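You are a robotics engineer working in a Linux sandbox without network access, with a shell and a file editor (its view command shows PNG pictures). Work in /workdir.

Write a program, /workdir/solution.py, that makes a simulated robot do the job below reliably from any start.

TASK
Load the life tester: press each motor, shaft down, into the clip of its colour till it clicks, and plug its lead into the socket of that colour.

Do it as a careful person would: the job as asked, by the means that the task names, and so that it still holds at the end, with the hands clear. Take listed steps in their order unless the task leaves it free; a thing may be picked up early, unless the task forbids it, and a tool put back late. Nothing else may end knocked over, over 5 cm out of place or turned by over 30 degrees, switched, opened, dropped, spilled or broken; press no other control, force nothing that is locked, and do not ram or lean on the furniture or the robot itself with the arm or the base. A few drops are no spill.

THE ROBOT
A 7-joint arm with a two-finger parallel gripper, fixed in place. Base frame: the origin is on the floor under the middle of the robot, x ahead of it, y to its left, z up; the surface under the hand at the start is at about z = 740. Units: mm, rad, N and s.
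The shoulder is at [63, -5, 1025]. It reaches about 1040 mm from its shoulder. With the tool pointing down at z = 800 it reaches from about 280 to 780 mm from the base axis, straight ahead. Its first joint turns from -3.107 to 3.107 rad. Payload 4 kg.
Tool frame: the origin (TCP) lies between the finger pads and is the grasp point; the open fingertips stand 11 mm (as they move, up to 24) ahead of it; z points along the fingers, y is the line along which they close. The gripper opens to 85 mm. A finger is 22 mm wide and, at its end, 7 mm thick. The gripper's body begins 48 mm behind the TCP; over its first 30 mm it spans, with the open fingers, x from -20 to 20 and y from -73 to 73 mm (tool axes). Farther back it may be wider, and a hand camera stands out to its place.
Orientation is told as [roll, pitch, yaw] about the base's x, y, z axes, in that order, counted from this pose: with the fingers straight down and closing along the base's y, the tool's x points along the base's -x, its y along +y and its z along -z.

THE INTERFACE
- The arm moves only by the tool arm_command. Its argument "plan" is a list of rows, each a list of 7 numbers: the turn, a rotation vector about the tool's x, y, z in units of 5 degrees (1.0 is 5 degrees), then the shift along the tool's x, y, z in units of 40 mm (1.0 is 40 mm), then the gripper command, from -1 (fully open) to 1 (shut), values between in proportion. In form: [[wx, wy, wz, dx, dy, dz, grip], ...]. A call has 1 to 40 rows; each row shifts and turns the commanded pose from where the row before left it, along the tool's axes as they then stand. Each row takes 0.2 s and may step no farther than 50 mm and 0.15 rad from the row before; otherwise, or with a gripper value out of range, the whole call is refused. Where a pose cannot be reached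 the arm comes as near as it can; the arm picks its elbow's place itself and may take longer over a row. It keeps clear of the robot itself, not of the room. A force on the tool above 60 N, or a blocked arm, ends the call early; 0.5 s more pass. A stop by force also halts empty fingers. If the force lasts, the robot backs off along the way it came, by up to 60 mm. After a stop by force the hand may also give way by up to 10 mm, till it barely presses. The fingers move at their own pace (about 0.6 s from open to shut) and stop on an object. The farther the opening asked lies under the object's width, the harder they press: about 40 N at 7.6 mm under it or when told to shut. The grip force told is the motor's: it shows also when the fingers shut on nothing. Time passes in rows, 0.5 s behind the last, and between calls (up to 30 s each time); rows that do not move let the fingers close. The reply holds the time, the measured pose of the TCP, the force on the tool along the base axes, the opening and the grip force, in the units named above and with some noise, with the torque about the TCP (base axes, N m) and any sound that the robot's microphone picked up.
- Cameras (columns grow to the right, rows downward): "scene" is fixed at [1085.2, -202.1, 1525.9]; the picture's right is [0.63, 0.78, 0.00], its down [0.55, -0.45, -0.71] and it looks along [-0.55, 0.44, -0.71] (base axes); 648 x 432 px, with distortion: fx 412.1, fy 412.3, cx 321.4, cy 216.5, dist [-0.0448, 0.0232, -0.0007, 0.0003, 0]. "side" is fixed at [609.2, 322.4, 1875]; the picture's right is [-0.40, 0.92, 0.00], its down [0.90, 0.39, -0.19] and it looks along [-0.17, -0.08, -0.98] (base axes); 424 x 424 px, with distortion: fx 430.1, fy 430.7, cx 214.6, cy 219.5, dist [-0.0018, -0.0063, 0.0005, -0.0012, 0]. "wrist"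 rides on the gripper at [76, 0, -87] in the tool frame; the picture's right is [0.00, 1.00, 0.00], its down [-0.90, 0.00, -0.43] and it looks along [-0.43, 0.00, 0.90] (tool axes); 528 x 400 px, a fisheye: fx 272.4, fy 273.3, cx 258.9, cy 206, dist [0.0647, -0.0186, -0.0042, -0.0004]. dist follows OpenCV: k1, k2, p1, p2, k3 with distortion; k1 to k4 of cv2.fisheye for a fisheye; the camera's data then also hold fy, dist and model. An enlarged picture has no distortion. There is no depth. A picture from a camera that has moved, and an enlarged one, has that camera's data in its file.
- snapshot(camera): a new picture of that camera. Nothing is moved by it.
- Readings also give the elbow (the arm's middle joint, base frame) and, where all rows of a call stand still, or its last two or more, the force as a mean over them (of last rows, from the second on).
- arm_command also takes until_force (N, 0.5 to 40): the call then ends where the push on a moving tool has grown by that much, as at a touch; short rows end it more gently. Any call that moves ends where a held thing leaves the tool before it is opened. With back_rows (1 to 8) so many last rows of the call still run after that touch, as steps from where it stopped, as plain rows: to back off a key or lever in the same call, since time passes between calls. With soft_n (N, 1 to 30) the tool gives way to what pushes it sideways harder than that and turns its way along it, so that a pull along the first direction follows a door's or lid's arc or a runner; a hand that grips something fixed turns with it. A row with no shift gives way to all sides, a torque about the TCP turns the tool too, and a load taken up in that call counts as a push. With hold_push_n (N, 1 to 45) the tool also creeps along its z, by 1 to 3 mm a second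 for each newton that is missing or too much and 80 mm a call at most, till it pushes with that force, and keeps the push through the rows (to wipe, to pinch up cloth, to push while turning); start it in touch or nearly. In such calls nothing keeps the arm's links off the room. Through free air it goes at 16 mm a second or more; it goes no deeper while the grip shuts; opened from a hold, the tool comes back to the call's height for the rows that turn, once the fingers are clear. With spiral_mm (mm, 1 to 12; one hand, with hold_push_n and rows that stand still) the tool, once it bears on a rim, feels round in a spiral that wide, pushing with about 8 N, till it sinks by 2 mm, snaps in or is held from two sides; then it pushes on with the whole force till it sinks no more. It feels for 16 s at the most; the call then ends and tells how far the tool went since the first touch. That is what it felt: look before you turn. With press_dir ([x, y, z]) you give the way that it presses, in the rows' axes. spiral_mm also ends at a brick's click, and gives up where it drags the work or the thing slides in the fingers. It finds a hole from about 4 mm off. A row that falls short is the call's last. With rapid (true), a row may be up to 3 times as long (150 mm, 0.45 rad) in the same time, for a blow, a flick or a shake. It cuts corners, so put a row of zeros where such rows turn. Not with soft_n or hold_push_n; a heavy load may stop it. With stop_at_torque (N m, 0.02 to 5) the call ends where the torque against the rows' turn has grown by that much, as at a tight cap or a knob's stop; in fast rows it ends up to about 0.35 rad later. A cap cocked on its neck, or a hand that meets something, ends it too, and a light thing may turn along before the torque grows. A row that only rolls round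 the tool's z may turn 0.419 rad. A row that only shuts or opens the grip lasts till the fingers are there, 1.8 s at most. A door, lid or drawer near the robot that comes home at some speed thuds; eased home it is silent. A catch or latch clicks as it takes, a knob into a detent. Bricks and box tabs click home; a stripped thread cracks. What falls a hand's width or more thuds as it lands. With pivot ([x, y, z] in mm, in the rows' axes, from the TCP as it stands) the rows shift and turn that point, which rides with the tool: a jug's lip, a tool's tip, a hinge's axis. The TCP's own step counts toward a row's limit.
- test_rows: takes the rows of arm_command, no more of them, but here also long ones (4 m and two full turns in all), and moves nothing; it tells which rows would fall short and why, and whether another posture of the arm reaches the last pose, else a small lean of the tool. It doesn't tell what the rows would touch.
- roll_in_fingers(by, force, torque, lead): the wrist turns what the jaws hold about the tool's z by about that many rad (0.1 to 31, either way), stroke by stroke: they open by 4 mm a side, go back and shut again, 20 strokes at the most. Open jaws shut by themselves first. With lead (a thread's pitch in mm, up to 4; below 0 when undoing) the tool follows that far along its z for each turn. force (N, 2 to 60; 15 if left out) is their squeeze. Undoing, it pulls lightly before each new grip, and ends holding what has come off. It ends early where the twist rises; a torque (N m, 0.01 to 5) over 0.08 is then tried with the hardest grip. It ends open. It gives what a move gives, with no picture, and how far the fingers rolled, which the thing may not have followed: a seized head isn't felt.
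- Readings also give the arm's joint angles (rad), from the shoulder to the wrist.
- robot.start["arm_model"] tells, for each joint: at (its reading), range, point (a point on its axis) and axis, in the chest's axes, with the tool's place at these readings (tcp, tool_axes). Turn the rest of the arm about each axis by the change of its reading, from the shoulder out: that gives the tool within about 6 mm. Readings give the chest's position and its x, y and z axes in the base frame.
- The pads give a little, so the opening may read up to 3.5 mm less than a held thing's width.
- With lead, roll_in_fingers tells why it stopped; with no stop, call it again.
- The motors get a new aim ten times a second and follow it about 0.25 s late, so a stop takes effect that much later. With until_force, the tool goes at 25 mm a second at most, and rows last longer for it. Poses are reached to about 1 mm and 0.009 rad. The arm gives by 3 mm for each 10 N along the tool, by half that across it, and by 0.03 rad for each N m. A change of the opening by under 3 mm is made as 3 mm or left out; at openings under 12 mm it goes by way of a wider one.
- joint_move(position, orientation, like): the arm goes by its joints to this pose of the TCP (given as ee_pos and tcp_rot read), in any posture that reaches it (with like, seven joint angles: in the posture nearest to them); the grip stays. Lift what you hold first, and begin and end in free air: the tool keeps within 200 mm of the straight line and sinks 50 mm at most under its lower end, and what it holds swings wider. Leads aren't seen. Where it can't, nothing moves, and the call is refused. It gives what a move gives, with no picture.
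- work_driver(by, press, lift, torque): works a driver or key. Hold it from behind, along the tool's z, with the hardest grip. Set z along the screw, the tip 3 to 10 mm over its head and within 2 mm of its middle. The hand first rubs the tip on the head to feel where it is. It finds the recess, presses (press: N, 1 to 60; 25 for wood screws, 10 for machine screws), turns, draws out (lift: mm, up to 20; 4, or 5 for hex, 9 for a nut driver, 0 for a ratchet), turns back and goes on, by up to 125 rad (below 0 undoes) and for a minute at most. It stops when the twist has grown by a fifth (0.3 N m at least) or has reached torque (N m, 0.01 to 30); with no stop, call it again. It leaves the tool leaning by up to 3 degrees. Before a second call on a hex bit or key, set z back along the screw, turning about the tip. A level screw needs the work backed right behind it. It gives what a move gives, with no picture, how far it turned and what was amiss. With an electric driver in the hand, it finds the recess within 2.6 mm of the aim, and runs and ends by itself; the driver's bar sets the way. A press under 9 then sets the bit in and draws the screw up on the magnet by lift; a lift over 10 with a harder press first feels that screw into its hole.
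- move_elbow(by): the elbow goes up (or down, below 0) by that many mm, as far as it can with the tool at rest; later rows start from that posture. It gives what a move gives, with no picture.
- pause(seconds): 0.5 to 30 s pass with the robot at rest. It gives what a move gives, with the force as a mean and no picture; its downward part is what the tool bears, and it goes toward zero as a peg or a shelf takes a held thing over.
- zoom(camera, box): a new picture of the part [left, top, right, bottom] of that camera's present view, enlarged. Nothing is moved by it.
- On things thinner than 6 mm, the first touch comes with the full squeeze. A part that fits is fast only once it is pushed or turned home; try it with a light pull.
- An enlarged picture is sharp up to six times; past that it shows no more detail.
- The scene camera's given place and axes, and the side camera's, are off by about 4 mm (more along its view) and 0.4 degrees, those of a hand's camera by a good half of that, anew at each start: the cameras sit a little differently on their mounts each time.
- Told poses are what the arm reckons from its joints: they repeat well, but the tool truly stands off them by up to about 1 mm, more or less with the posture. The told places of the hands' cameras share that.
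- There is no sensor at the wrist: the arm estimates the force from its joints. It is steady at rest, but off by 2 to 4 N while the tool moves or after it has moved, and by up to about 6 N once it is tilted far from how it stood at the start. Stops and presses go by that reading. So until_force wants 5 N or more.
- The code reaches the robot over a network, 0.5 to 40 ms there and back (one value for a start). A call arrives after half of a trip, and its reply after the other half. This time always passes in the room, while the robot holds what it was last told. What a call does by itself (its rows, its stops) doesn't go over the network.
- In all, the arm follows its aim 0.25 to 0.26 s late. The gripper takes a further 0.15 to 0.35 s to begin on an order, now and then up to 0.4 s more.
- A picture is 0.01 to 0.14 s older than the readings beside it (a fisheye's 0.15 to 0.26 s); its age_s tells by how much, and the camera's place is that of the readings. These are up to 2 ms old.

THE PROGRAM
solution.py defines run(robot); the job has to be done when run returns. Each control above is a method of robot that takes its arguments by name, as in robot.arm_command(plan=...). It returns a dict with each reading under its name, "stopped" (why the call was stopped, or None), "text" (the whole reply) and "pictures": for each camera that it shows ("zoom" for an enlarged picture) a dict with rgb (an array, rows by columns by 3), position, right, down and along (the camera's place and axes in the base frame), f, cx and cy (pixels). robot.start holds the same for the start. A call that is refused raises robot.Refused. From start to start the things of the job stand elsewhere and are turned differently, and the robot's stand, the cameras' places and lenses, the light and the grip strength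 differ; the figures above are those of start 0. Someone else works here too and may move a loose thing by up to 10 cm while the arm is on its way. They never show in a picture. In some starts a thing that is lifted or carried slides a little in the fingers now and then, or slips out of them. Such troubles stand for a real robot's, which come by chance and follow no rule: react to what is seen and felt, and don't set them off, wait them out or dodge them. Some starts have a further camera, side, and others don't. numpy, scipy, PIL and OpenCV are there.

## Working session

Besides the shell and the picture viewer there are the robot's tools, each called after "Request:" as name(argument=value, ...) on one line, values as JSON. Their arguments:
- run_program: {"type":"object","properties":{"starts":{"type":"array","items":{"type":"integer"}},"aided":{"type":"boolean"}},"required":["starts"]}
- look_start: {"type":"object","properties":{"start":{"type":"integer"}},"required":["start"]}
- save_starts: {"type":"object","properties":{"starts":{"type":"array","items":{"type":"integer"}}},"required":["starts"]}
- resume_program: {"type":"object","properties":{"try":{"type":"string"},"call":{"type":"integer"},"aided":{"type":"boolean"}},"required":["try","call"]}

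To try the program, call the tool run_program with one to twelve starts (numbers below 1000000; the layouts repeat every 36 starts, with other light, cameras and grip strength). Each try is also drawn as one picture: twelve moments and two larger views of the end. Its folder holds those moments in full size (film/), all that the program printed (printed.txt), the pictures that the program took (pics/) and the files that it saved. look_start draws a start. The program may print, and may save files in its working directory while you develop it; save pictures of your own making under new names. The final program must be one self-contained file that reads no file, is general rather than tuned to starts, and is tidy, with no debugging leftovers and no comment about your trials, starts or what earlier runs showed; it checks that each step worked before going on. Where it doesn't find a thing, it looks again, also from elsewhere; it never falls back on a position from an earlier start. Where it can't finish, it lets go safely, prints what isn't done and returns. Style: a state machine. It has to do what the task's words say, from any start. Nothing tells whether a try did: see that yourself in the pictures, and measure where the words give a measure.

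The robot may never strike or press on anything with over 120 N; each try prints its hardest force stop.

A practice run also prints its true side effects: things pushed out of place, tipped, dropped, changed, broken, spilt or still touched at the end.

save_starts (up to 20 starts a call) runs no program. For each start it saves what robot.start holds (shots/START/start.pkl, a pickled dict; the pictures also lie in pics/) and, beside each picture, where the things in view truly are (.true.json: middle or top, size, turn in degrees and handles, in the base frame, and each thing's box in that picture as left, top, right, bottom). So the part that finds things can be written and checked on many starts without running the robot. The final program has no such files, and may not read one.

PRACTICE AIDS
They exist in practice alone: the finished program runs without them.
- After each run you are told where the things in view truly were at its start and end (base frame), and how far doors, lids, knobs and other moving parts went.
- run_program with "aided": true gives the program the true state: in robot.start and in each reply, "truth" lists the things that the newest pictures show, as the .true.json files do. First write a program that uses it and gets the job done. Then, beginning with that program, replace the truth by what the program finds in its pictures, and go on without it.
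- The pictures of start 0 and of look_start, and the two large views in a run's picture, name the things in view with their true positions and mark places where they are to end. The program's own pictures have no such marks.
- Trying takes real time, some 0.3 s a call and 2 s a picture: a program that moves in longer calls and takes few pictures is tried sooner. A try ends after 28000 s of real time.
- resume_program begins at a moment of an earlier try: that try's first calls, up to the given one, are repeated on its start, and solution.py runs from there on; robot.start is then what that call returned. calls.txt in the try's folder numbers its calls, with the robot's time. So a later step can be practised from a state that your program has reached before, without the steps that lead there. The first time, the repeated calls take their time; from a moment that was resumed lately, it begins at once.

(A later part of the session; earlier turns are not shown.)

```bash
cd /workdir && cat src/f_plan.py
```

```text
# ---------------------------------------------------------------- the bench

class Tester:
    """The tester's pose, and where along it the clip and the socket of each colour are."""

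    def __init__(self, pose, clips, sockets):
        self.pose, self.clips, self.sockets = pose, clips, sockets

    def clip(self, colour):
        return self.pose.nudged([0, self.clips[colour], 0, 0, 0, 0])

    def socket(self, colour):
        return self.pose.nudged([FACE, self.sockets[colour], SOCKET_HEIGHT - RIM_HEIGHT, 0, 0, 0])

    def seated(self, colour):
        return self.clip(colour) * stood(CAP_HOME)

    def in_lane(self, colour, points):
        """Which points lie on the strip before a clip where its lead is to be laid."""
        x, y, _ = np.moveaxis(self.clip(colour).local(points), -1, 0)
        return (-225 < x) & (x < FACE) & (np.abs(y) < 55)

    def distance(self, points):
        """How far from its case these points lie, seen from above; below 0 over it."""
        (x, y, _), local = CASE, self.pose.local(points)
        return np.maximum(np.abs(local[..., 0] - np.mean(x)) - np.ptp(x) / 2, np.abs(local[..., 1]) - y[1])

    def on_bench(self, point, margin):
        return (np.abs(self.pose.local(point)[:2]) < (370, 620)).all() and self.distance(point) > margin

    @property
    def parts(self):
        return [self.pose(block(*CASE))] + [self.clip(colour)(CLIP) for colour in COLOURS]


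class Relief:
    """How high things stand over the bench round the tester, as the pictures last showed it."""

    CELL, SIZE, CORNER = 2.0, (380, 640), (-400, -640, -RIM_HEIGHT)
    FOOT, PLUG, RACK, MOTOR, BIN = 6, 13, 21, 26, 85

    def __init__(self, tester):
        self.tester, self.frame = tester, tester.pose.nudged([*self.CORNER, 0, 0, 0])
        self.cells = self.frame(self.CELL * grid(*map(range, self.SIZE))).reshape(*self.SIZE, 3)
        self.heights, self.leads = np.zeros(self.SIZE), np.zeros(self.SIZE, np.float32)
        self.layers = []

    def pixels(self, points):
        return self.frame.local(points)[..., 1::-1] / self.CELL

    def read(self, image, points):
        return View.sample(image, self.pixels(points))

    def footprint(self, corners):
        mask = np.zeros(self.SIZE, np.uint8)
        return cv2.fillConvexPoly(mask, cv2.convexHull((16 * self.pixels(corners)).astype(np.int32)), 1, shift=4) > 0

    def note(self, view):
        def wide(mask, size):
            return cv2.morphologyEx(np.uint8(mask), cv2.MORPH_OPEN, view.disc(size))

        corners = self.pixels(view.at_height(grid((0, view.size[0]), (0, view.size[1]))[:, :2], BENCH))
        low, high = (np.clip(end, 0, self.SIZE[::-1]).astype(int) for end in (corners.min(0), corners.max(0)))
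        if (high <= low).any():
            return
        window = np.s_[low[1]:high[1], low[0]:high[0]]
        cells = self.cells[window]
        hidden = cv2.dilate(view.mask_of(self.tester.parts) | view.hand_mask, view.disc(5))
        white, bright = view.paint("white") > 0.5, np.max([view.paint(colour) for colour in HUES], 0) > 0.5
        kinds = {self.FOOT: wide(view.paint("black") > 0.6, 5), self.PLUG: wide(white, 6), self.RACK: wide(white, 20),
                 self.MOTOR: wide(bright, 4.5), self.BIN: wide(bright, 28)}
        heights = [height * view.sample(mask & (hidden == 0), view.project(cells + UP * min(height - 2, 20)))
                   for height, mask in kinds.items()]
        seen = view.shows(cells) & (view.sample(hidden, view.project(cells)) == 0)
        self.heights[window][seen] = np.max(heights, 0)[seen]
        self.leads[window][seen] = view.sample(view.paint("lead"), view.project(cells + UP * 3))[seen] > 0.4

    def prepare(self, own, motors, seated):
        """Works out the distances to all that stands about, but for the thing with the corners `own`."""
        heights = self.heights.copy()
        for corners in motors:
            heights[self.footprint(corners)] = self.MOTOR
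        heights[self.footprint(own)] = 0
        for corners in self.tester.parts + seated:
            mask = self.footprint(corners)
            heights[mask] = np.maximum(heights[mask], round(corners[:, 2].max() - BENCH))
        self.layers = []
        for height in np.unique(heights)[1:]:
            outside, inside = (cv2.distanceTransform(np.uint8(mask), cv2.DIST_L2, 3)
                               for mask in (heights < height, heights >= height))
            self.layers.append((height, (outside - inside - np.sign(outside - inside) / 2) * self.CELL))

    def clearance(self, stations, opening):
        """How much room the hand has at each station; room below it counts double."""
        stations = np.array(stations)
        points = hand_points(opening) @ axes_at(stations).transpose(0, 2, 1) + stations[:, None, :3]
        pixels, z = self.pixels(points), points[..., 2] - BENCH
        gaps = [np.maximum(View.sample(distances, pixels), 2 * (z - height)).min(1) for height, distances in self.layers]
        return np.min(gaps + [2 * z.min(1) + 2], 0)

    def room(self, points):
        """The distance from each of a table of points to the nearest thing."""
        return self.read(self.layers[0][1], points)

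    def lead_side(self, motor):
        """To which side a lying motor's lead bends from the cap: from -1 (right) to 1 (left)."""
        left, right = (self.read(self.leads, motor(grid(np.arange(-34, 27, 2), side * np.arange(9, 28, 2)))[None]).sum()
                       for side in (1, -1))
        return np.clip((left - right) / 20, -1, 1)

    def leads_under(self, stations, opening, width):
        """About how many mm of lead lie under the fingertips as they close at each station."""
        sweep = grid(np.arange(-11, 11.1, 2), np.r_[-opening / 2 - 6:-width / 2:2, opening / 2 + 6:width / 2:-2], [fingertip(width) - 2])
        stations = np.array(stations)
        return 1.3 * self.read(self.leads, sweep @ axes_at(stations).transpose(0, 2, 1) + stations[:, None, :3]).sum(1)


# ---------------------------------------------------------------- planning

# A grip names where the pads' ends reach to along a thing, how far they go past its axis, and the tool's angles to it.
Grip = namedtuple("Grip", "width opening along bite skew roll tilt")
Plan = namedtuple("Plan", "cost grip path posture")
ROOM = 2.0
# An opening in which a flat plug has room but can't roll, and one in which it just can.
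CAGE, WIDE_CAGE = 16.8, 20.2
# All grips that will do for moving a thing, with their costs.
MOTOR_GRIPS = [(2.5 * abs(skew) + 3 * abs(roll) + abs(tilt) + 0.05 * abs(along - 25) + 0.03 * (38 - opening),
                Grip(2 * MOTOR_RADIUS, opening + 14 * abs(skew), along, 6, skew + side, roll, tilt))
               for skew, side, roll, tilt, along, opening
               in product((0, -0.5, 0.5), (0, np.pi), (0, -0.25, 0.25), (0, -0.4, 0.4, -0.75, 0.75), (19, 25, 33), (38, 32))]
PLUG_GRIPS = [(abs(tilt) + 2 * abs(skew) + 0.05 * abs(along) + 0.05 * (27 - opening),
               Grip(PLUG_WIDTH, opening, along, 3, skew + side, 0, tilt))
              for side, skew, tilt, along, opening
              in product((0, np.pi), (0, -0.4, 0.4), (0, -0.4, 0.4, -0.75, 0.75), (0, -10, 12), (27, 21))]


def grasp_at(thing, grip):
    """The station for this grip on a lying thing, or None where the bench is in the way."""
    frame = Rot.from_euler("ZY", [thing.heading, -np.arcsin(thing.R[2, 0])]).as_matrix()
    R, untilted = (frame @ axes_at([0, 0, 0, grip.skew, grip.roll, tilt]) for tilt in (grip.tilt, 0))
    ahead, down = untilted[:, 0] * np.sign(np.cos(grip.skew)), untilted[:, 2]
    tip = np.array([(x, 0, fingertip(grip.width) + z) for x, z in PAD_TIP]) @ R.T
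    place = thing([grip.along, 0, 0]) - ahead * (tip @ ahead).max() + down * (grip.bite - (tip @ down).max())
    lowest = min((hand_points(width) @ R[2]).min() for width in (grip.width, grip.opening)) + place[2]
    back = max(BENCH + 2.4 - lowest, 0) / -down[2]
    return station_of(Pose(place - back * down, R), thing.heading + grip.skew) if grip.bite - back > 0.5 else None


def on_cap(clip, height, grip, heading):
    """The station for a grip on the cap of a motor that stands so high."""
    return station_with(clip.p + UP * (height - grip.along), (heading, 0, grip.tilt), [0, 0, fingertip(grip.width)])


def approach(grasp):
    return [at_height(grasp, TRAVEL_HEIGHT + 40 * abs(np.sin(grasp[5]))), grasp]


def windings(start, heading):
    """The ways to turn from one heading to another, by at most about two thirds of a turn."""
    short = wrap(heading - start)
    return [start + by for by in (short, short - np.sign(short) * 2 * np.pi) if abs(by) < 4.4]


def pads_reach(held, width):
    """How far along a held thing the pads reach."""
    points = held.local(pads_shape(width).edges[0])
    return points[np.abs(points[:, 2]) < 24, 0].max(initial=-np.inf)


def shaft_down(held, heading):
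    """The tool's angles that stand a held motor on its shaft."""
    return heading, 0, np.arctan2(-held.R[0, 0], held.R[2, 0])


def nose_level(held, heading):
    """The tool's angles that hold a plug level, with the camera behind it."""
    return heading, 0, np.arctan2(-held.R[2, 0], -held.R[0, 0])


class Planner:
    """Chooses grips and paths that keep clear of things and within the arm's reach."""

    def __init__(self, joints, tester, relief):
        self.joints, self.tester, self.relief = joints, tester, relief

    def grasps(self, thing, grips, failed):
        """Of these grips, those that have room: each with its cost and station, the cheapest first."""
        options = [(cost, grip, grasp_at(thing, grip)) for cost, grip in grips]
        options = [option for option in options if option[2] is not None]
        rated = []
        for opening in {grip.opening for _, grip, _ in options}:
            costs, some, stations = zip(*(option for option in options if option[1].opening == opening))
            rooms = self.relief.clearance(stations, opening)
            leads = self.relief.leads_under(stations, opening, some[0].width)
            rated += [(cost + 0.3 * max(7 - room, 0) + 0.03 * lead + 2 * failed[grip[2:]], grip, station)
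                      for cost, grip, station, room, lead in zip(costs, some, stations, rooms, leads) if room > ROOM]
        return sorted(rated, key=lambda option: option[0])

    def best(self, options):
        """The cheapest of these (cost, grip, path) that the arm can follow."""
        options = sorted(options, key=lambda option: option[0])[:120]
        for k in range(0, len(options), 40):
            spare, postures = self.joints.rate([path for _, _, path in options[k:k + 40]])
            plans = [Plan(cost + 6 * max(0.35 - left, 0), grip, path, posture)
                     for (cost, grip, path), left, posture in zip(options[k:], spare, postures) if left > SPARE]
            if plans:
                return min(plans, key=lambda plan: plan.cost)
        return None

    def carry_height(self, place):
        """A height at which the hanging plug clears what may lie on the way from or to a place."""
        return BENCH + (350 if self.tester.pose.local(place)[0] > -120 else 290)

    def pick_up(self, grasps):
        """The best way to take a motor by one of these grasps and to lift it till its plug hangs free."""
        options = []
        for (cost, grip, grasp), lean in product(grasps, (1, 0)):
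            inward = -0.2 * ramp(np.linalg.norm(grasp[:2]), 600, 950) * grasp[:3] * [1, 1, 0]
            free = at_height(shifted(grasp, inward), BENCH + 270) * [1, 1, 1, 1, lean, lean]
            path = [*approach(grasp), shifted(grasp, UP * 70), free, at_height(free, self.carry_height(grasp[:3]) + 10)]
            options.append((cost + 0.3 * (1 - lean), grip, path))
        return self.best(options)

    def to_clip(self, colour, grip, held, side):
        """Lays the plug flat before the tester, then swings the motor upright over its clip, best leaning to that side."""
        clip, options = self.tester.clip(colour), []
        for lean in (-1.3, -1.05, -0.8, 0.8, 1.05, 1.3):
            laying, standing = (clip.heading, 0, 0), shaft_down(held, clip.heading + lean - np.sign(lean) * np.pi)
            stops = [(-200, self.carry_height(clip.p) - clip.p[2], laying), (-200, 155, laying), (-100, 75, laying),
                     (-30, 75, standing), (0, 52, standing), (0, CAP_LOOSE, standing)]
            path = [station_with(clip([x, 0.0006 * x * self.tester.clips[colour], z]), angles, held.p) for x, z, angles in stops]
            options.append((1.5 * abs(abs(lean) - 1.05) + max(-np.sign(lean) * side, 0), grip, path))
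        rooms = self.relief.clearance([path[-1] for _, _, path in options], grip.opening)
        return self.best([option for option, room in zip(options, rooms) if room > ROOM + 1])

    def by_the_cap(self, motor, tilt, failed):
        grips = [(2 * abs(tilt - 0.72) + 0.03 * (38 - opening), Grip(2 * MOTOR_RADIUS, opening, 16, 8.8, 0, 0, tilt))
                 for opening in (38, 32)]
        return self.pick_up(self.grasps(motor, grips, failed))

    def stand_motor(self, colour, motor, failed, done_side):
        """The two legs that bring a motor to its clip, where a bend of its lead has to face the front."""
        side = 0.8 * done_side - 3 * self.relief.lead_side(motor)
        dbg('lead side', round(float(self.relief.lead_side(motor)), 2), done_side)  #dbg
        takes = filter(None, (self.by_the_cap(motor, tilt, failed) for tilt in (0.55, 0.72, 0.88)))
        legs = [(take, self.to_clip(colour, take.grip, pose_at(take.path[1]).inverse() * motor, side)) for take in takes]
        return min((pair for pair in legs if pair[1]), key=lambda pair: pair[0].cost + pair[1].cost, default=None)

    def turn_motor(self, colour, stroke):
        """Takes a standing motor from above, with its lead between the fingers, and turns it by a stroke."""
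        clip, options = self.tester.clip(colour), []
        for tilt, side in product((0, 0.15, 0.3), (0, np.pi)):
            grip = Grip(2 * MOTOR_RADIUS, 36, 12, 0, side, 0, tilt * np.cos(side))
            start, end = (on_cap(clip, CAP_LOOSE, grip, clip.heading + side + by) for by in (-stroke / 2, stroke / 2))
            options.append((4 * tilt + 0.2 * side, grip, [*approach(start), end]))
        return self.best(options)

    def free_places(self, near, waiting):
        """Level poses on the bench that leave room for a motor and its lead, with their costs."""
        places = self.tester.pose(grid(np.arange(-190, 70, 30), np.arange(-440, 441, 40), [MOTOR_RADIUS - RIM_HEIGHT]))
        poses = [upright(p, heading_of(p) + side) for p in places for side in (-2.0, -1.5, 1.5, 2.0)
                 if 400 < np.linalg.norm(p[:2]) < 640]
        around, behind = (np.array([pose(strip) for pose in poses])
                          for strip in (grid((-30, 0, 30), (-20, 0, 20)), grid(np.arange(-190, -40, 20), (-10, 10))))
        rooms = np.minimum(self.relief.room(around).min(1), self.tester.distance(around).min(1) - 25)
        leads = cv2.blur(self.relief.leads, (13, 13))
        costs = (0.1 * np.maximum(35 - rooms, 0) + 0.06 * np.maximum(15 - self.relief.room(behind).min(1), 0)
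                 + 3 * self.relief.read(leads, around).sum(1) + self.relief.read(leads, behind).sum(1)
                 + 0.002 * np.linalg.norm(around[:, 4] - near, axis=1)
                 + 0.05 * np.maximum(-270 - self.tester.pose.local(behind)[..., 0].min(1), 0)
                 + 1.5 * np.any([self.tester.in_lane(other, around) for other in waiting] + [around[..., 2] < 0], (0, 2)))
        good = (k for k in np.argsort(costs)[:20] if self.by_the_cap(poses[k], 0.72, Counter()))
        return [(costs[k], poses[k]) for k in list(islice(good, 6)) or np.argsort(costs)[:6]]

    def shift(self, thing, grips, failed, waiting, facing, stops):
        """The two legs that take a thing in any way and lay its motor down in the open, with the lead drawn out.

        The thing is to face so far from the motor's heading, and comes down by these stops: along that heading, and in height.
        """
        grasps = self.grasps(thing, grips, failed)
        take = self.pick_up([next(o for o in grasps if o[1][4:] == angles) for angles in {grip[4:] for _, grip, _ in grasps}])
        if not take:
            return None
        held, options = pose_at(take.path[1]).local(thing.p), []
        for (cost, place), lean in product(self.free_places(thing.p, waiting), (1, 0)):
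            angles = np.array([place.heading + facing + take.grip.skew, *take.path[1][4:]])
            path = [station_with(place([x, 0, z - MOTOR_RADIUS]), angles * [1, share, share], held)
                    for (x, z), share in zip([(stops[0][0], self.carry_height(place.p) - BENCH), *stops], (lean, lean, 1, 1))]
            options.append((cost + 0.3 * (1 - lean), take.grip, path))
        put = self.best(options)
        return put and (take, put)

    def shift_motor(self, motor, failed, waiting):
        return self.shift(motor, MOTOR_GRIPS, failed, waiting, 0, [(-130, 200), (0, 24), (0, MOTOR_RADIUS)])

    def hoist_motor(self, plug, failed):
        return self.shift(plug, PLUG_GRIPS, failed, [], np.pi, [(-20, 240), (-190, 30), (-190, 8)])

    def drawn_clear(self, grasp, lift):
        """A station so far over the grasp on a plug, and well off the tester's face."""
        return shifted(grasp, UP * lift - self.tester.pose.R[:, 0] * max(50 - self.tester.distance(grasp[:3]), 0))

    def insert_plug(self, colour, plug, failed, loop_side):
        """Takes a plug from above and turns it toward its socket, best with its lead looping to that side."""
        socket, options = self.tester.socket(colour), []
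        grips = [(2 * abs(tilt) + 0.05 * (27 - opening), Grip(PLUG_WIDTH, opening, -5, 3.2, np.pi, 0, tilt))
                 for tilt in (0, -0.2, -0.4) for opening in (27, 21)]
        for cost, grip, grasp in self.grasps(plug, grips, failed):
            held = pose_at(grasp).inverse() * plug
            for heading in windings(grasp[3], socket.heading + np.pi):
                ends = [station_with(socket([x, 0, z]), nose_level(held, heading), held.p)
                        for x, z in ((-55, 8), (-18, 0), (0, 0))]
                price = 0.3 * abs(heading - grasp[3]) + 1.2 * ((heading - grasp[3]) * loop_side < -1)
                clear = self.drawn_clear(grasp, 30)
                options.append((cost + price, grip, [*approach(grasp), clear, (clear + ends[0]) / 2, *ends]))
        return self.best(options)

    def roll_in(self, plug, grip, other_way):
        """How to get a rolled plug flat between the pads: how it then lies, and the stations for that.

        The upper pad of a leaning hand comes down on it and tips it over its edge; then the hand rights itself round it.
        """
        left, upper = level(plug.heading + np.pi / 2), plug.R[:, 1] * np.sign(plug.R[2, 1])
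        slant = np.arctan2(upper @ left, upper[2])
        sides = np.copysign(1, slant) * np.array([1, -1] if abs(slant) < 0.3 else [1])
        for lean, side in product((0.42, 0.25), sides[::-1] if other_way else sides):
            way, tipped = side * left, side * slant
            pivot = plug.p * [1, 1, 0] + UP * BENCH + way * (5.3 * np.cos(tipped) - 7.2 * np.sin(tipped))
            flat = upright(pivot - 1.5 * way + UP * PLUG_HEIGHT / 2, plug.heading)
            end = grasp_at(flat, grip)
            edge = pose_at(end).local(pivot + way * (WIDE_CAGE / 2 - 1.5) + UP * 3)
            first, last = (15.2 * np.sin(angle - 0.25) for angle in (tipped, max(tipped, 1.07 - lean)))
            stroke = [station_with(pivot + way * x + UP * z, end[3:] - [0, side * lean, 0], edge)
                      for x, z in ((first, 32), (first, 12.7 - 0.15 * abs(first)), (last, 11.7))] + [end]
            if self.relief.clearance(stroke, WIDE_CAGE).min() > 0:
                return flat, stroke
        return None, None

    def shift_plug(self, colour, plug, failed):
        """Takes a plug in any way and lays it down level in the open before its socket."""
        options, places = [], self.tester.socket(colour)(grid((-110, -85), (0, -25, 25)))
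        place = places[self.relief.room(places[None]).clip(0, 35).argmax()]
        for cost, grip, grasp in self.grasps(plug, PLUG_GRIPS, failed)[:30]:
            held, clear = pose_at(grasp).local(plug([-10, 0, 0])), self.drawn_clear(grasp, max(25, BENCH + 60 - grasp[2]))
            for heading in windings(grasp[3], self.tester.pose.heading + np.pi + grip.skew):
                end = station_with([*place[:2], BENCH + 9], (heading, 0, grip.tilt), held)
                over, room = at_height(end, clear[2]), self.relief.clearance([end], grip.opening)[0]
                price = 0.3 * abs(heading - grasp[3]) + 0.5 * max(ROOM - room, 0)
                options.append((cost + price, grip, [*approach(grasp), clear, (clear + over) / 2, over, end]))
        return self.best(options)
```

```bash
cd /workdir && sed -n 1,340p src/g_job.py
```

```text
# ---------------------------------------------------------------- the job

Sighting = namedtuple("Sighting", "pose match view")
LOOSE, STANDING, SEATED, PLUGGED = range(4)
SURVEY = [(-170, -340), (-170, 0), (-170, 340), (70, 340), (70, -340), (190, 0), (220, 300), (220, -300)]
PLUG_PLACES = [(-140, 0), (-90, 130), (-90, -130), (40, 0), (40, 150), (40, -150), (160, 0)]
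# From where a plug is brought along the tester's face to brush a lead off its socket: toward the done side, and up.
DETOURS = np.array([(-36, 0), (0, 28), (36, 0)])
MOST_SETBACKS = 24


class Channel:
    """How far the motor and the plug of one colour are, and what went wrong with them."""

    def __init__(self, colour):
        self.colour, self.stage, self.sightings = colour, LOOSE, []
        self.failed, self.setbacks, self.forgiven, self.shifts = Counter(), 0, 0, 0
        self.twist, self.other_side, self.last_place = 0.0, 0, None
        self.tethered = self.pushed_again = False
        self.pressed = self.inspected = None

    @property
    def motor(self):
        """Where its loose motor most likely lies."""
        return self.sightings[0].pose if self.stage == LOOSE and self.sightings else None

    @property
    def side(self):
        """From which side to look: another one after each setback."""
        return (0, 1.1, -1.1)[self.setbacks % 3]

    @property
    def stalled(self):
        """How many rounds of setbacks it has had since a channel was last finished."""
        return (self.setbacks - self.forgiven) // 3

    def reach(self, stage):
        self.stage, self.shifts, self.sightings = stage, 0, []
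        self.failed.clear()


class Job:
    """A state machine: each state is a method that gives the next one."""

    def __init__(self, robot):
        self.start, self.arm = robot.start, Arm(robot)
        self.channels = [Channel(colour) for colour in COLOURS]
        self.tester = self.relief = self.planner = None
        self.channel = self.shape = self.thing = self.plan = self.onward = self.held = None
        self.retreat = []

    # -------- helpers

    @property
    def colour(self):
        return self.channel.colour

    def at_stage(self, *stages):
        return [channel for channel in self.channels if channel.stage in stages]

    def look(self, point, distance, field, **how):
        """Takes a picture, and notes the things and the loose motors in it."""
        view = self.arm.look(point, distance, field, **how)
        self.relief.note(view)
        for channel in self.at_stage(LOOSE):
            kept = [old for old in channel.sightings if not view.shows(motor_bulk(old.pose, 10)).all()]
            new = [Sighting(pose, match, view) for pose, match in find_motors(view, channel.colour)
                   if match > 0.27 and self.tester.on_bench(pose([13, 0, 0]), 5)]
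            channel.sightings = sorted(kept + new, key=lambda sighting: -sighting.match)
        return view

    def make_room(self, own):
        lying = [motor_bulk(other.motor) for other in self.channels if other.motor and other is not self.channel]
        standing = [motor_bulk(self.tester.seated(other.colour)) for other in self.at_stage(STANDING, SEATED, PLUGGED)]
        self.relief.prepare(own, lying, standing)

    def hinders(self, other, channel):
        """Whether another motor lies where this channel's lead has to go."""
        return (other is not channel and other.motor is not None and not other.stalled and other.shifts < 2
                and channel.stage == LOOSE and self.tester.in_lane(channel.colour, other.motor(grid((0, 27)))).any())

    def done_side(self):
        """The side of the present clip (1 for the tester's left) where leads are least in the way of later work."""
        y = self.tester.clips[self.colour]
        to_come = [self.tester.clips[other.colour] - y for other in self.at_stage(LOOSE, STANDING, SEATED)]
        return -np.sign(sum(1 / off for off in to_come if off))

    def doubt(self, channel):
        """A count that goes up whenever a motor or plug that was home may have come out."""
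        return self.arm.pops + channel.setbacks // 3

    def doubtful(self, channel):
        return channel.stage >= SEATED and channel.pressed != self.doubt(channel)

    def holding(self):
        return self.arm.width > self.plan.grip.width - 4

    def can_follow(self, *path):
        """Whether the arm can go on along a path, with room for the hand at its end."""
        spare, _ = self.arm.joints.rate([[station_of(self.arm.aim, path[0][3]), *path]], self.arm.posture)
        room = self.relief.clearance(path[-1:], self.plan.grip.width)
        dbg('  can', spare * 10, room)  #dbg
        return spare[0] > 0 and room[0] > -2

    def let_go(self, back=35):
        """Opens the fingers and draws them back."""
        self.arm.grip(self.plan.grip.opening)
        self.arm.move(drawn_back(self.arm.station, back), step=15)

    def setback(self, why):
        """Counts a failed step against the present colour."""
        dbg('SETBACK', self.colour, why, self.arm.width)  #dbg
        self.channel.setbacks += 1
        return self.choose

    # -------- states: the tester

    def find_tester(self):
        arm, pictures = self.arm, self.start["pictures"]
        place = camera_place(View(pictures["wrist"], arm.tool(CAMERA)), arm.tool)
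        arm.camera = CAMERA if place is None else place
        rows = [clip_row(View(picture)) for picture in pictures.values()]
        places = [rough_tester(row).p for row in sorted(filter(None, rows), key=lambda row: -len(row[1]))]
        places += [600 * level(bearing) + UP * (BENCH + RIM_HEIGHT) for bearing in (0, 0.5, -0.5, 1, -1)]
        while places and self.tester is None:
            view = arm.look(places.pop(0), 380, 480, side=1.4)
            row = clip_row(view)
            if row and len(row[1]) < len(COLOURS):
                view = arm.look(rough_tester(row).p, 450, 640, side=1.0)
                row = clip_row(view)
            if row and len(row[1]) == len(COLOURS):
                self.tester = self.measure_tester(view, row)
        if self.tester is None:
            return None
        self.relief = Relief(self.tester)
        self.planner = Planner(arm.joints, self.tester, self.relief)
        side = 1 if wrap(heading_of(self.tester.pose.p) - self.tester.pose.heading) > -0.1 else -1
        self.channels.sort(key=lambda channel: -side * self.tester.clips[channel.colour])
        return self.survey

    def measure_tester(self, view, row):
        """Fits the clips in two opposite views, so that the camera's errors cancel, and reads the sockets' stripes."""
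        pose, steps = rough_tester(row), np.arange(-8, 8.1)
        order = sorted(COLOURS, key=lambda colour: -pose.local(row[1][colour])[1])
        views, clips = [view, self.arm.look(pose.p, 380, 480, side=-1.4)], clips_shape(order, SLOTS)
        fits = [fit([v], clips, slide(v, clips, pose, grid(steps, steps))[0], (3, 3, 1, 0, 0, 0.02), (3, 2, 1, 0.7))
                for v in views]
        dbg('tester', [(p.p, round(p.heading, 4), round(s, 2)) for p, s in fits])  #dbg
        good = [pose for pose, share in fits if share > 0.6]
        if not good:
            return None
        pose = upright([*np.mean([p.p[:2] for p in good], 0), BENCH + RIM_HEIGHT], heading_of(sum(p.R[:, 0] for p in good)))
        face = pose.nudged([FACE, 0, SOCKET_HEIGHT - RIM_HEIGHT, 0, 0, 0])
        view = self.arm.look(face.p, 420, 440, lean=0.6 * pose.R[:, 0])
        matches = [[slide(view, socket_shape(colour), face, grid([0], [y], steps / 2) @ pose.R.T)[1] for y in SLOTS]
                   for colour in order]
        dbg('sockets', np.array(matches).argmax(1), np.array(matches).max(1))  #dbg
        sockets = SLOTS[linear_sum_assignment(matches, maximize=True)[1]]
        return Tester(pose, dict(zip(order, SLOTS)), dict(zip(order, sockets)))

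    def survey(self):
        for x, y in SURVEY[:5]:
            self.look(self.tester.pose([x, y, 10 - RIM_HEIGHT]), 420, 450)
        return self.choose

    def choose(self):
        """Finishes one channel after the other, along the row as far as the lanes before them are clear."""
        def rank(channel):
            hindered = any(self.hinders(other, channel) for other in self.channels)
            hinders = any(self.hinders(channel, other) for other in self.channels)
            return channel.stalled, channel.stage == LOOSE, hindered, hindered and not hinders

        hopeful = [channel for channel in self.channels if channel.setbacks < MOST_SETBACKS]
        for self.channel in hopeful:
            if self.channel.stage == STANDING or self.doubtful(self.channel):
                return self.turn_motor
        self.channel = channel = min((one for one in hopeful if one.stage != PLUGGED), key=rank, default=None)
        if channel is None:
            return self.inspect
        if channel.tethered:
            return self.retake_plug
        return self.find_motor if channel.stage == LOOSE else self.find_plug

    # -------- taking things up

    def hover(self, refind):
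        """Goes over the thing as planned and gives where it is seen from there, if it is."""
        arm, plan, was = self.arm, self.plan, self.thing.pose
        dbg('plan', self.colour, len(plan.path), round(float(plan.cost), 1), np.array(plan.grip[1:]), 'turn', round(float(plan.path[-1][3] - plan.path[0][3]), 1), 'lean', round(float(wrap(plan.path[-1][3] - self.tester.pose.heading - np.pi)), 2))  #dbg
        if not arm.go_over(plan.path[0], plan.posture):
            return None
        arm.opening = plan.grip.opening
        if not arm.move(shifted(plan.path[1], UP * 42), rest=2):
            return None
        seen, match = refind(arm.zoom(was([plan.grip.along, 0, 0]), 85), self.colour, was)
        dbg('hover', was.local(seen.p), round(seen.p[2], 1), 'pitch', round(-seen.R[2, 0], 2), 'roll', round(roll_of(seen), 2), round(match, 2))  #dbg
        return seen if match > 0.5 * self.thing.match else None

    def take(self, seen, play=None, stroke=None):
        """Grips the thing and tells whether it is held: square between the pads, if the play of its width is given."""
        arm, grip = self.arm, self.plan.grip
        grasp = seen and grasp_at(seen, grip)
        if grasp is None or steps_between(self.plan.path[1], station_of(pose_at(grasp), self.plan.path[1][3]), 25, 0.6) > 1:
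            return False
        if stroke:
            arm.opening = WIDE_CAGE
            arm.adjust(stroke[0], step=6)
            *tipping, righted = arm.aims(*stroke[1:])
            arm.move(*tipping, step=1.5, rest=1, until_force=22)
            arm.grip(CAGE)
            arm.move(righted, step=1.5, angle=0.06, rest=1, until_force=22)
        else:
            arm.adjust(shifted(grasp, UP * 28))
            arm.adjust(grasp, until_force=8)
        dbg('down', arm.tool.p - grasp[:3], arm.force)  #dbg
        if arm.tool.p[2] > grasp[2] + 2.5:
            return False
        self.held = arm.tool.inverse() * seen
        arm.grip(0)
        dbg('width', arm.width)  #dbg
        if play is None:
            return self.holding() and arm.width < grip.width + 13
        across = self.held.R[:, 1]
        square = Rot.align_vectors([[0, np.sign(across[1]), 0]], [across])[0].as_matrix()
        self.held = Pose(self.held.p * [1, 0, 1], square @ self.held.R)
        return abs(arm.width - grip.width) < play

    def missed(self):
        """The grip didn't take: lets go, and makes the next try a different one."""
        self.channel.failed.update([self.plan.grip[2:]] + ["direct"] * (self.arm.opening == 0 and self.holding()))
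        self.arm.grip(self.plan.grip.opening)
        return self.setback("missed")

    def see_held(self, view, least, most):
        """Finds the thing in the fingers anew; tells whether it is there with the pads reaching so far along it."""
        keep('held', (self.shape.paints, self.held.p, self.held.R))  #dbg
        held = self.holding() and in_fingers(view, self.shape, self.held)
        self.held = held or self.held
        dbg('reach', held and round(pads_reach(held, self.plan.grip.width), 1))  #dbg
        return bool(held) and least < pads_reach(held, self.plan.grip.width) < most

    def set_down(self, station):
        """Lowers what is held till it touches or is there, and lets go."""
        for _ in range(3):
            height = self.arm.tool.p[2]
            if self.arm.move(station, step=10, until_force=8) or height - self.arm.tool.p[2] < 2:
                break
        self.channel.last_place = self.arm.tool(self.held.p)
        if self.channel.stage == LOOSE:
            self.channel.sightings = [Sighting(self.arm.tool * self.held, 0, None)]
        self.let_go()

    def dropped(self):
        """A carry was cut short: takes what is still held back to a free place and sets it down."""
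        if self.holding():
            self.arm.move(*self.retreat[:-1], step=20, until_force=15)
        self.set_down(self.retreat[-1] if self.holding() else self.arm.station)
        return self.setback("dropped")

    def moved_aside(self):
        del self.channel.failed["direct"]
        self.channel.shifts += 1
        return self.choose if self.channel.shifts < 2 else self.setback("moved again")

    # -------- states: motors

    def find_motor(self):
        channel = self.channel
        for _ in range(4):
            if not channel.sightings:
                break
            hint = channel.sightings.pop(0).pose([12, 0, 0])
            hint[2] = BENCH + MOTOR_RADIUS
            view = self.look(hint, 290, 210, side=channel.side)
            best = next((seen for seen in channel.sightings if seen.view is view), None)
            dbg('motor', self.colour, hint, best and (best.pose.p, round(best.match, 2)))  #dbg
            if best and best.match > 0.35 and np.linalg.norm(best.pose([12, 0, 0]) - hint) < 45:
                self.thing, self.shape, channel.last_place = best, motor_shape(self.colour), hint
                return self.plan_motor
            if not best:
                self.look(hint, 420, 400)
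        return self.search_motor

    def search_motor(self):
        self.channel.sightings = []
        places = [self.tester.pose([x, y, 10 - RIM_HEIGHT]) for x, y in SURVEY]
        for place in sorted(places, key=lambda p: np.linalg.norm(p - self.arm.tool.p)):
            self.look(place, 420, 450, side=self.channel.side)
            if any(seen.match > 0.36 for seen in self.channel.sightings):
                self.channel.failed["search"] += 1
                if self.channel.failed["search"] % 3:
                    return self.find_motor
                break
        self.channel.setbacks += 1
        dbg('SETBACK', self.colour, 'not found')  #dbg
        return self.find_plug

    def plan_motor(self):
        """Takes a motor by its cap where that can be done, else in any way to lay it in the open.

        One that a lead lies across is lifted by its plug, which undoes the loop.
        """
        channel, motor = self.channel, self.thing.pose
        channel.failed["across"] += lead_across(self.thing.view, motor)
        if lead_across(self.thing.view, motor) and channel.failed["across"] % 3:
            dbg('LEAD ACROSS')  #dbg
            return self.find_plug
        self.make_room(motor_bulk(motor, 1.5))
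        deadlock = any(self.hinders(o, channel) for o in self.channels) and any(self.hinders(channel, o) for o in self.channels)
        direct = self.thing.match > 0.5 - 0.07 * channel.shifts and abs(motor.R[2, 0]) < 0.2
        direct = direct and not channel.failed["direct"] and not deadlock
        waiting = [other.colour for other in self.at_stage(LOOSE) if other is not channel] * deadlock
        direct = direct and self.planner.stand_motor(self.colour, motor, channel.failed, self.done_side() + 2 * channel.other_side)
        legs = direct or self.planner.shift_motor(motor, channel.failed, waiting)
        if FORCE('hoist', channel): legs = None  #dbg
        channel.failed["grasp"] += 1
        if not legs or channel.failed["grasp"] % 4 == 0:
            return self.find_plug
        self.plan, self.onward = legs
        if not self.take(self.hover(refind_motor), 1.2 if direct else None):
            return self.missed
        return (self.carry_motor if direct else self.lay_motor) if self.lift() else self.dropped

    def lift(self):
        """Lifts what is held till its lead hangs free, and brings it to where the second leg begins."""
        arm, path = self.arm, self.plan.path
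        self.retreat = [path[2], path[1]]
        return (arm.move(*path[2:4], until_force=10) and arm.move(path[4])
                and arm.travel(self.onward.path[0], self.onward.posture) and arm.stay(5) and self.holding())

    def lay_motor(self):
        path = self.onward.path
        self.retreat = path[2:]
        if not self.arm.move(*path[1:3], step=20, rest=1):
            return self.dropped
        self.set_down(path[3])
        return self.moved_aside
```

```bash
cd /workdir && sed -n 341,661p src/g_job.py; cat src/z_log.py
```

```text
    def carry_motor(self):
        arm, path = self.arm, self.onward.path
        self.retreat = [path[2], at_height(path[2], BENCH + 20)]
        if not arm.move(*path[1:3], step=15):
            return self.dropped
        self.retreat.insert(0, path[3])
        return self.stand_motor if arm.move(path[3]) and arm.move(path[4], until_force=10, rest=2) else self.dropped

    def stand_motor(self):
        """Sets the motor into its clip's mouth."""
        arm, channel, clip = self.arm, self.channel, self.tester.clip(self.colour)
        for spiral in (4, 6, 9):
            view = arm.zoom(clip.p + UP * 20, 100)
            if not self.see_held(view, 4, 19):
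                break
            seen, share = fit([view], clips_shape([self.colour], [0]), clip, (1, 1, 0.7, 0, 0, 0), (3, 2, 1, 0.7))
            dbg('stand', 'clip', clip.local(seen.p), round(share, 2))  #dbg

            def sunk():
                x, y, z = seen.local(arm.tool(self.held([MOTOR_BODY, 0, 0])))
                dbg('  sunk', np.array([x, y, z]), arm.force)  #dbg
                return arm.clicked or (np.hypot(x, y) < 4.5 and -10.5 < z < -3.5)

            angles = shaft_down(self.held, arm.station[3])
            over, mouth, home = (station_with(seen.p + UP * z, angles, self.held.p) for z in (48, MOTOR_BODY + 4, CAP_LOOSE))
            if not self.can_follow(over, home):
                break
            channel.twist = wrap(clip.heading - angles[0])
            channel.other_side = -np.sign(channel.twist)
            arm.listen()
            arm.adjust(over, until_force=10)
            if arm.adjust(mouth, until_force=10):
                arm.move(shifted(arm.station, -17 * UP), step=1.5, until_force=8)
            if not sunk() and lead_under(view, view.tool * self.held) and channel.failed["lead"] < 2:
                channel.failed["lead"] += 1
                dbg('LEAD UNDER')  #dbg
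                break
            if not sunk() and self.holding():
                arm.feel(-UP, spiral)
            if sunk() and self.holding():
                self.let_go(55)
                channel.last_place = clip.p
                channel.reach(SEATED if arm.clicked else STANDING)
                return self.turn_motor
            arm.move(over, until_force=15, rest=2)
        return self.dropped

    def turn_motor(self):
        """Takes the standing motor from above and turns the twist out of its lead."""
        arm, channel, clip = self.arm, self.channel, self.tester.clip(self.colour)
        strokes = max(int(np.ceil(abs(channel.twist) / 1.15)), 1)
        self.plan = plan = self.planner.turn_motor(self.colour, channel.twist / strokes)
        if not (plan and arm.go_over(plan.path[0], plan.posture)):
            return self.setback("can't reach the clip")
        arm.opening = plan.grip.opening
        arm.move(shifted(plan.path[1], UP * 38), rest=2)
        clip, match = in_clip(arm.zoom(clip.p + UP * 10, 85), self.colour, clip)
        dbg('in clip', self.tester.clip(self.colour).local(clip.p), round(match, 2), 'twist', round(channel.twist, 2), plan.grip[4:])  #dbg
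        start, end = (on_cap(clip, CAP_LOOSE, plan.grip, station[3]) for station in plan.path[1:3])
        above = shifted(end, UP * (plan.grip.along + 5) + 7 * np.sign(plan.grip.tilt) * level(end[3]))
        arm.adjust(shifted(start, UP * 28))
        arm.adjust(start, until_force=8)
        for left in reversed(range(strokes)):
            arm.grip(0)
            dbg('width', arm.width, arm.force)  #dbg
            if not self.holding():
                self.let_go()
                channel.reach(LOOSE)
                return self.setback("no motor in the clip")
            if FORCE('unload', channel): channel.failed["press"] = 2  #dbg
            if channel.failed["press"] > 1:
                self.held = arm.tool.inverse() * clip * stood(CAP_LOOSE)
                return self.unload_motor
            if channel.stage > STANDING and not arm.holds_fast():
                channel.reach(STANDING)
                channel.setbacks += 1
            arm.adjust(end, stop_at_torque=0.8)
            arm.grip(plan.grip.opening)
            arm.adjust(start if left else above)
        channel.twist = 0.0
        return self.press_motor

    def press_motor(self):
        """Presses the motor home with the fingertips, its lead between them."""
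        arm, channel = self.arm, self.channel
        channel.pressed = self.doubt(channel)
        if FORCE('nopress', channel): self.let_go(40); channel.reach(SEATED); return self.choose  #dbg
        arm.listen()
        arm.grip(12.5)
        arm.push(-UP, 7)
        arm.move(shifted(arm.station, UP * 5))
        self.let_go(40)
        dbg('truth', TRUTH(self.colour + ' test'), arm.clicked)  #dbg
        if channel.stage == STANDING:
            if not arm.clicked:
                channel.failed["press"] += 1
                return self.setback("no click")
            channel.reach(PLUGGED if channel.tethered else SEATED)
        return self.choose

    def unload_motor(self):
        """Pulls at a motor that gives no click: it is either fast already, or is laid down for a new try."""
        arm = self.arm
        if not (arm.move(shifted(arm.station, UP * 45), step=3, until_force=35) and self.holding()):
            self.let_go()
            self.channel.reach(PLUGGED if self.channel.tethered else SEATED)
            self.channel.pressed = self.doubt(self.channel)
            return self.choose
        self.channel.reach(LOOSE)
        before = shifted(arm.station, -110 * self.tester.pose.R[:, 0])
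        self.retreat = [before, at_height(before, BENCH + 20)]
        return self.dropped

    # -------- states: plugs

    def find_plug(self):
        """Looks round the motor for its plug."""
        channel, clip = self.channel, self.tester.clip(self.colour)
        around = channel.last_place if channel.stage == LOOSE and channel.last_place is not None else clip.p
        for x, y in PLUG_PLACES:
            hint = Pose([*around[:2], BENCH + 6], clip.R)([x, y, 0])
            for _ in range(2):
                lean = 0.35 * level(heading_of(clip.p - hint) + channel.side)
                view = self.look(hint, 290, 200 + 30 * (channel.setbacks % 3), side=channel.side, lean=lean)
                if in_socket(view, self.colour, self.tester.socket(self.colour))[1] > 0.5:
                    return self.retake_plug
                found = (one for one in find_plugs(view, self.colour) if self.tester.on_bench(one[0]([BAND, 0, 0]), -8))
                pose, match = next(found, (None, 0))
                dbg('plug', self.colour, pose and (clip.local(pose.p), round(wrap(pose.heading - clip.heading - np.pi), 2), round(roll_of(pose), 2)), round(match, 2))  #dbg
                if match < 0.35:
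                    break
                if match > 0.45 and np.linalg.norm(pose.p - hint) < 70:
                    self.thing, self.shape = Sighting(pose, match, view), plug_shape(self.colour)
                    self.make_room(plug_bulk(pose, 3))
                    return self.hoist_motor if channel.stage == LOOSE else self.plan_plug
                hint = pose.p
        return self.setback("plug not found")

    def hoist_motor(self):
        """Lifts a motor by its plug, where the fingers can't get at it."""
        legs = self.planner.hoist_motor(self.thing.pose, self.channel.failed)
        if not legs:
            return self.setback("no way to take it")
        self.plan, self.onward = legs
        if not self.take(self.hover(refind_plug)):
            return self.missed
        return self.lay_motor if self.lift() else self.dropped

    def plan_plug(self):
        """Takes the plug by its narrow sides where that can be done, else in any way to lay it in the open."""
        channel, plug = self.channel, self.thing.pose
        direct = channel.failed["direct"] < 2 and self.planner.insert_plug(self.colour, plug, channel.failed, self.done_side())
        self.plan = direct or self.planner.shift_plug(self.colour, plug, channel.failed)
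        if not self.plan:
            del channel.failed["direct"]
            return self.setback("no way to take the plug")
        seen, stroke = self.hover(refind_plug), None
        ends = grid((-25, PLUG_NOSE))
        if seen and self.thing.view and np.linalg.norm(seen(ends) - plug(ends), axis=1).max() > 12:
            self.thing = Sighting(seen, self.thing.match, None)
            self.make_room(np.vstack([plug_bulk(seen, 3), plug_bulk(plug, 3)]))
            return self.plan_plug
        if not direct:
            return self.shift_plug if self.take(seen) else self.missed
        if seen and abs(roll_of(seen)) > 0.4 and seen.p[2] < BENCH + 14 and abs(seen.R[2, 0]) < 0.3:
            seen, stroke = self.planner.roll_in(seen, self.plan.grip, channel.failed["roll"] % 2)
            channel.failed.update(roll=1, direct=0 if seen else 2)
            dbg('roll in', bool(seen))  #dbg
        return self.carry_plug if self.take(seen, 0.9, stroke) else self.missed

    def swing_plug(self):
        """Draws the plug off what it may lean on, lifts it, and turns it toward the tester."""
        arm, (grasp, clear, half, turned) = self.arm, self.plan.path[1:5]
        self.retreat = [clear, at_height(clear, BENCH + 25)]
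        if not arm.move(shifted(arm.station, (clear - grasp)[:3] * [0.2, 0.2, 0]), clear, until_force=8):
            return False
        self.retreat.insert(0, half)
        return arm.move(half, turned, step=15, rest=1)

    def shift_plug(self):
        if not self.swing_plug():
            return self.dropped
        self.set_down(self.plan.path[5])
        return self.moved_aside

    def carry_plug(self):
        if not self.swing_plug():
            return self.dropped
        self.retreat.insert(0, self.plan.path[4])
        return self.insert_plug if self.arm.move(self.plan.path[5], until_force=8, rest=2) else self.dropped

    def insert_plug(self):
        arm, failed, socket = self.arm, self.channel.failed, self.tester.socket(self.colour)
        way = socket.R[:, 0]
        for spiral in (0, 4, 7):
            view = arm.zoom(socket([-12, 0, 3]), 85)
            if not self.see_held(view, -13, -1.5):
                break
            seen, share = fit([view], socket_shape(self.colour), socket, (1, 1.5, 0.2, 0, 0, 0.003), (3, 2, 1, 0.7))
            nose = self.held([PLUG_NOSE, 0, 0])
            dbg('insert', 'socket', socket.local(seen.p), round(share, 2), 'lead', lead_before(view, seen))  #dbg

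            def at(x, y=0, z=0):
                return station_with(seen([x, y, z]), nose_level(self.held, socket.heading + np.pi), self.held.p)

            def depth():
                dbg('  entered', seen.local(arm.tool(nose)), arm.force)  #dbg
                return seen.local(arm.tool(nose))[0]

            def straighten():
                arm.move(station_with(arm.tool(nose), at(0)[3:], nose), angle=0.03, rest=1)

            if not self.can_follow(at(-18), at(-12)):
                break
            arm.listen()
            arm.adjust(at(-18))
            if failed["click"] or lead_before(view, seen):
                y, z = DETOURS[failed["detour"] % len(DETOURS)] * [self.done_side() or 1, 1]
                failed["detour"] += 1
                arm.adjust(at(-40), at(-40, y, z), at(-11, y, z), at(-11, -0.3 * y, -0.3 * z), at(-11), step=8, until_force=8)
                arm.zoom(socket([-12, 0, 3]), 85)  #dbg
            arm.adjust(at(-12))
            arm.move(shifted(arm.station, 14 * way), step=1.5, until_force=8)
            if (depth() < 1.5 or spiral) and not arm.clicked:
                arm.feel(way, spiral or 3)
                straighten()
            if depth() > 1:
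                arm.push(way, 6)
                if not arm.clicked:
                    straighten()
                    arm.push(way, 6)
                if arm.clicked:
                    return self.plugged
                failed["click"] += 1
                if failed["click"] % 3 == 0:
                    return self.push_plug
            arm.move(at(-18), step=10, rest=2)
        return self.dropped

    def push_plug(self):
        """Pushes a plug that slides in the pads home from behind, its lead between the fingertips."""
        arm, socket = self.arm, self.tester.socket(self.colour)
        way, grip = socket.R[:, 0], self.plan.grip._replace(along=-30, bite=8)
        arm.grip(22)
        if arm.move(grasp_at(socket, grip), step=4, until_force=8):
            arm.zoom(socket([-12, 0, 3]), 85)  #dbg
            arm.grip(6)
            if not arm.move(shifted(arm.station, 16 * way), step=1.5, until_force=8):
                arm.push(way, 6)
            arm.move(shifted(arm.station, -3 * way))
        if arm.clicked:
            return self.plugged
        self.let_go()
        return self.setback("no click")

    def retake_plug(self):
        """Grips a plug in its socket: to push it home once more, or to draw it out if that failed or its motor is loose."""
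        arm, channel, socket = self.arm, self.channel, self.tester.socket(self.colour)
        self.thing, channel.tethered = Sighting(socket, 0.75, None), False
        self.make_room(plug_bulk(socket, 12))
        self.plan = self.planner.insert_plug(self.colour, socket, channel.failed, 0)
        if not self.plan:
            return self.setback("no way to take the plug")
        if not self.take(self.hover(in_socket)):
            return self.missed
        channel.pushed_again = channel.stage == SEATED and not channel.pushed_again
        if channel.pushed_again:
            arm.listen()
            arm.push(socket.R[:, 0], 6)
            return self.plugged
        arm.move(shifted(arm.station, -35 * socket.R[:, 0]), step=2, until_force=40)
        self.retreat = [self.plan.path[4], at_height(self.plan.path[4], BENCH + 25)]
        return self.dropped

    def plugged(self):
        self.let_go()
        dbg('truth', TRUTH(self.colour + '-'), self.arm.pops)  #dbg
        self.channel.reach(PLUGGED)
        self.channel.tethered = True
        for channel in self.channels:
            channel.forgiven = channel.setbacks
        return self.choose

    # -------- states: the end

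    def inspect(self):
        """Looks at each finished channel, and takes up what has worked loose."""
        self.channel = channel = next((one for one in self.at_stage(PLUGGED) if one.inspected != self.doubt(one)), None)
        if channel is None:
            self.arm.rise()
            return None
        clip, socket = self.tester.clip(self.colour), self.tester.socket(self.colour)
        for side in (0, 1.1, -1.1):
            view = self.arm.look(socket([10, 0, 25]), 250, 130, side=side, lean=0.6 * clip.R[:, 0])
            seen, motor_match = in_clip(view, self.colour, clip)
            plug, match = in_socket(view, self.colour, Pose(socket.p + seen.p - clip.p, socket.R))
            gap = (socket.p + seen.p - clip.p - plug.p) @ socket.R[:, 0]
            dbg('seen', self.colour, round(motor_match, 2), round(gap, 1), round(match, 2))  #dbg
            if FORCE('gap', channel): gap = 3; channel.reach(SEATED); return self.setback("plug out")  #dbg
            if FORCE('gap2', channel): gap = 3; channel.reach(SEATED); return self.setback("plug out")  #dbg
            if FORCE('pull', channel): motor_match = 0  #dbg
            if match > 0.35 and gap < (4 if channel.pushed_again else 2):
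                break
        else:
            channel.reach(SEATED)
            return self.setback("plug out")
        channel.inspected = self.doubt(channel)
        return self.turn_motor if motor_match < 0.55 else self.choose


def run(robot):
    job = Job(robot)
    state = job.find_tester
    while state:
        dbg('>', state.__name__)  #dbg
        state = state()
    for channel in job.channels:
        if channel.stage < SEATED:
            print(f"Not done: the {channel.colour} motor is not home in its clip.")
        if channel.stage < PLUGGED:
            print(f"Not done: the {channel.colour} lead is not plugged in.")


import pickle as _pk, traceback as _tb
_LOG=[]; _TXT=[]
np.set_printoptions(precision=1,suppress=True,linewidth=250,legacy='1.25')
_KEEP=[]; _FORCED=set()
FORCING={}
def keep(*a): _KEEP.append((len(_LOG)-1,*a))
def FORCE(what,ch):
    if ch.colour in FORCING.get(what,()) and (what,ch.colour) not in _FORCED: _FORCED.add((what,ch.colour)); dbg('FORCED',what); return True
def dbg(*a): _TXT.append(f'[{len(_LOG)-1}] '+' '.join(str(x) for x in a))
class _Spy:
    def __init__(s,r): s.r=r; s.start=r.start; s.Refused=r.Refused; _LOG.append(('start',{},_strip(r.start)))
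    def __getattr__(s,name):
        def call(**kw):
            try: out=getattr(s.r,name)(**kw)
            except s.r.Refused as e:
                _LOG.append((name,kw,'REFUSED '+str(e))); dbg('REFUSED',name,str(e)[:150]); raise
            _LOG.append((name,kw,_strip(out)))
            ex=[l for l in out.get('text','').split('\n') if l.startswith(('heard','stopped')) or 'out of reach' in l]
            if ex: dbg('  !',' | '.join(ex).replace('; the commanded pose is now the measured one',' (=)')[:200])
            return out
        return call
def _strip(r):
    r=dict(r)
    if 'pictures' in r: r['pictures']={k:dict(p,rgb=cv2.imencode('.png',np.asarray(p['rgb'],np.uint8))[1]) for k,p in r['pictures'].items()}
    return r
_run=run
def run(robot):
    s=_Spy(robot)
    try: _run(s)
    except Exception: dbg(_tb.format_exc()); print('CRASH',_tb.format_exc()[-300:])
    finally:
        _pk.dump(_LOG,open('log.pkl','wb')); _pk.dump(_KEEP,open('keep.pkl','wb')); open('log.txt','w').write('\n'.join(_TXT)+'\n')
        print('calls',len(_LOG),'setbacks',[t.split('SETBACK ')[1] for t in _TXT if 'SETBACK' in t][:12])
def TRUTH(name):
    for n,kw,r in _LOG[::-1]:
        if isinstance(r,dict) and r.get('truth'):
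            return [(t['centre'],t.get('yaw')) for t in r['truth'] if t['name'].startswith(name)]
```

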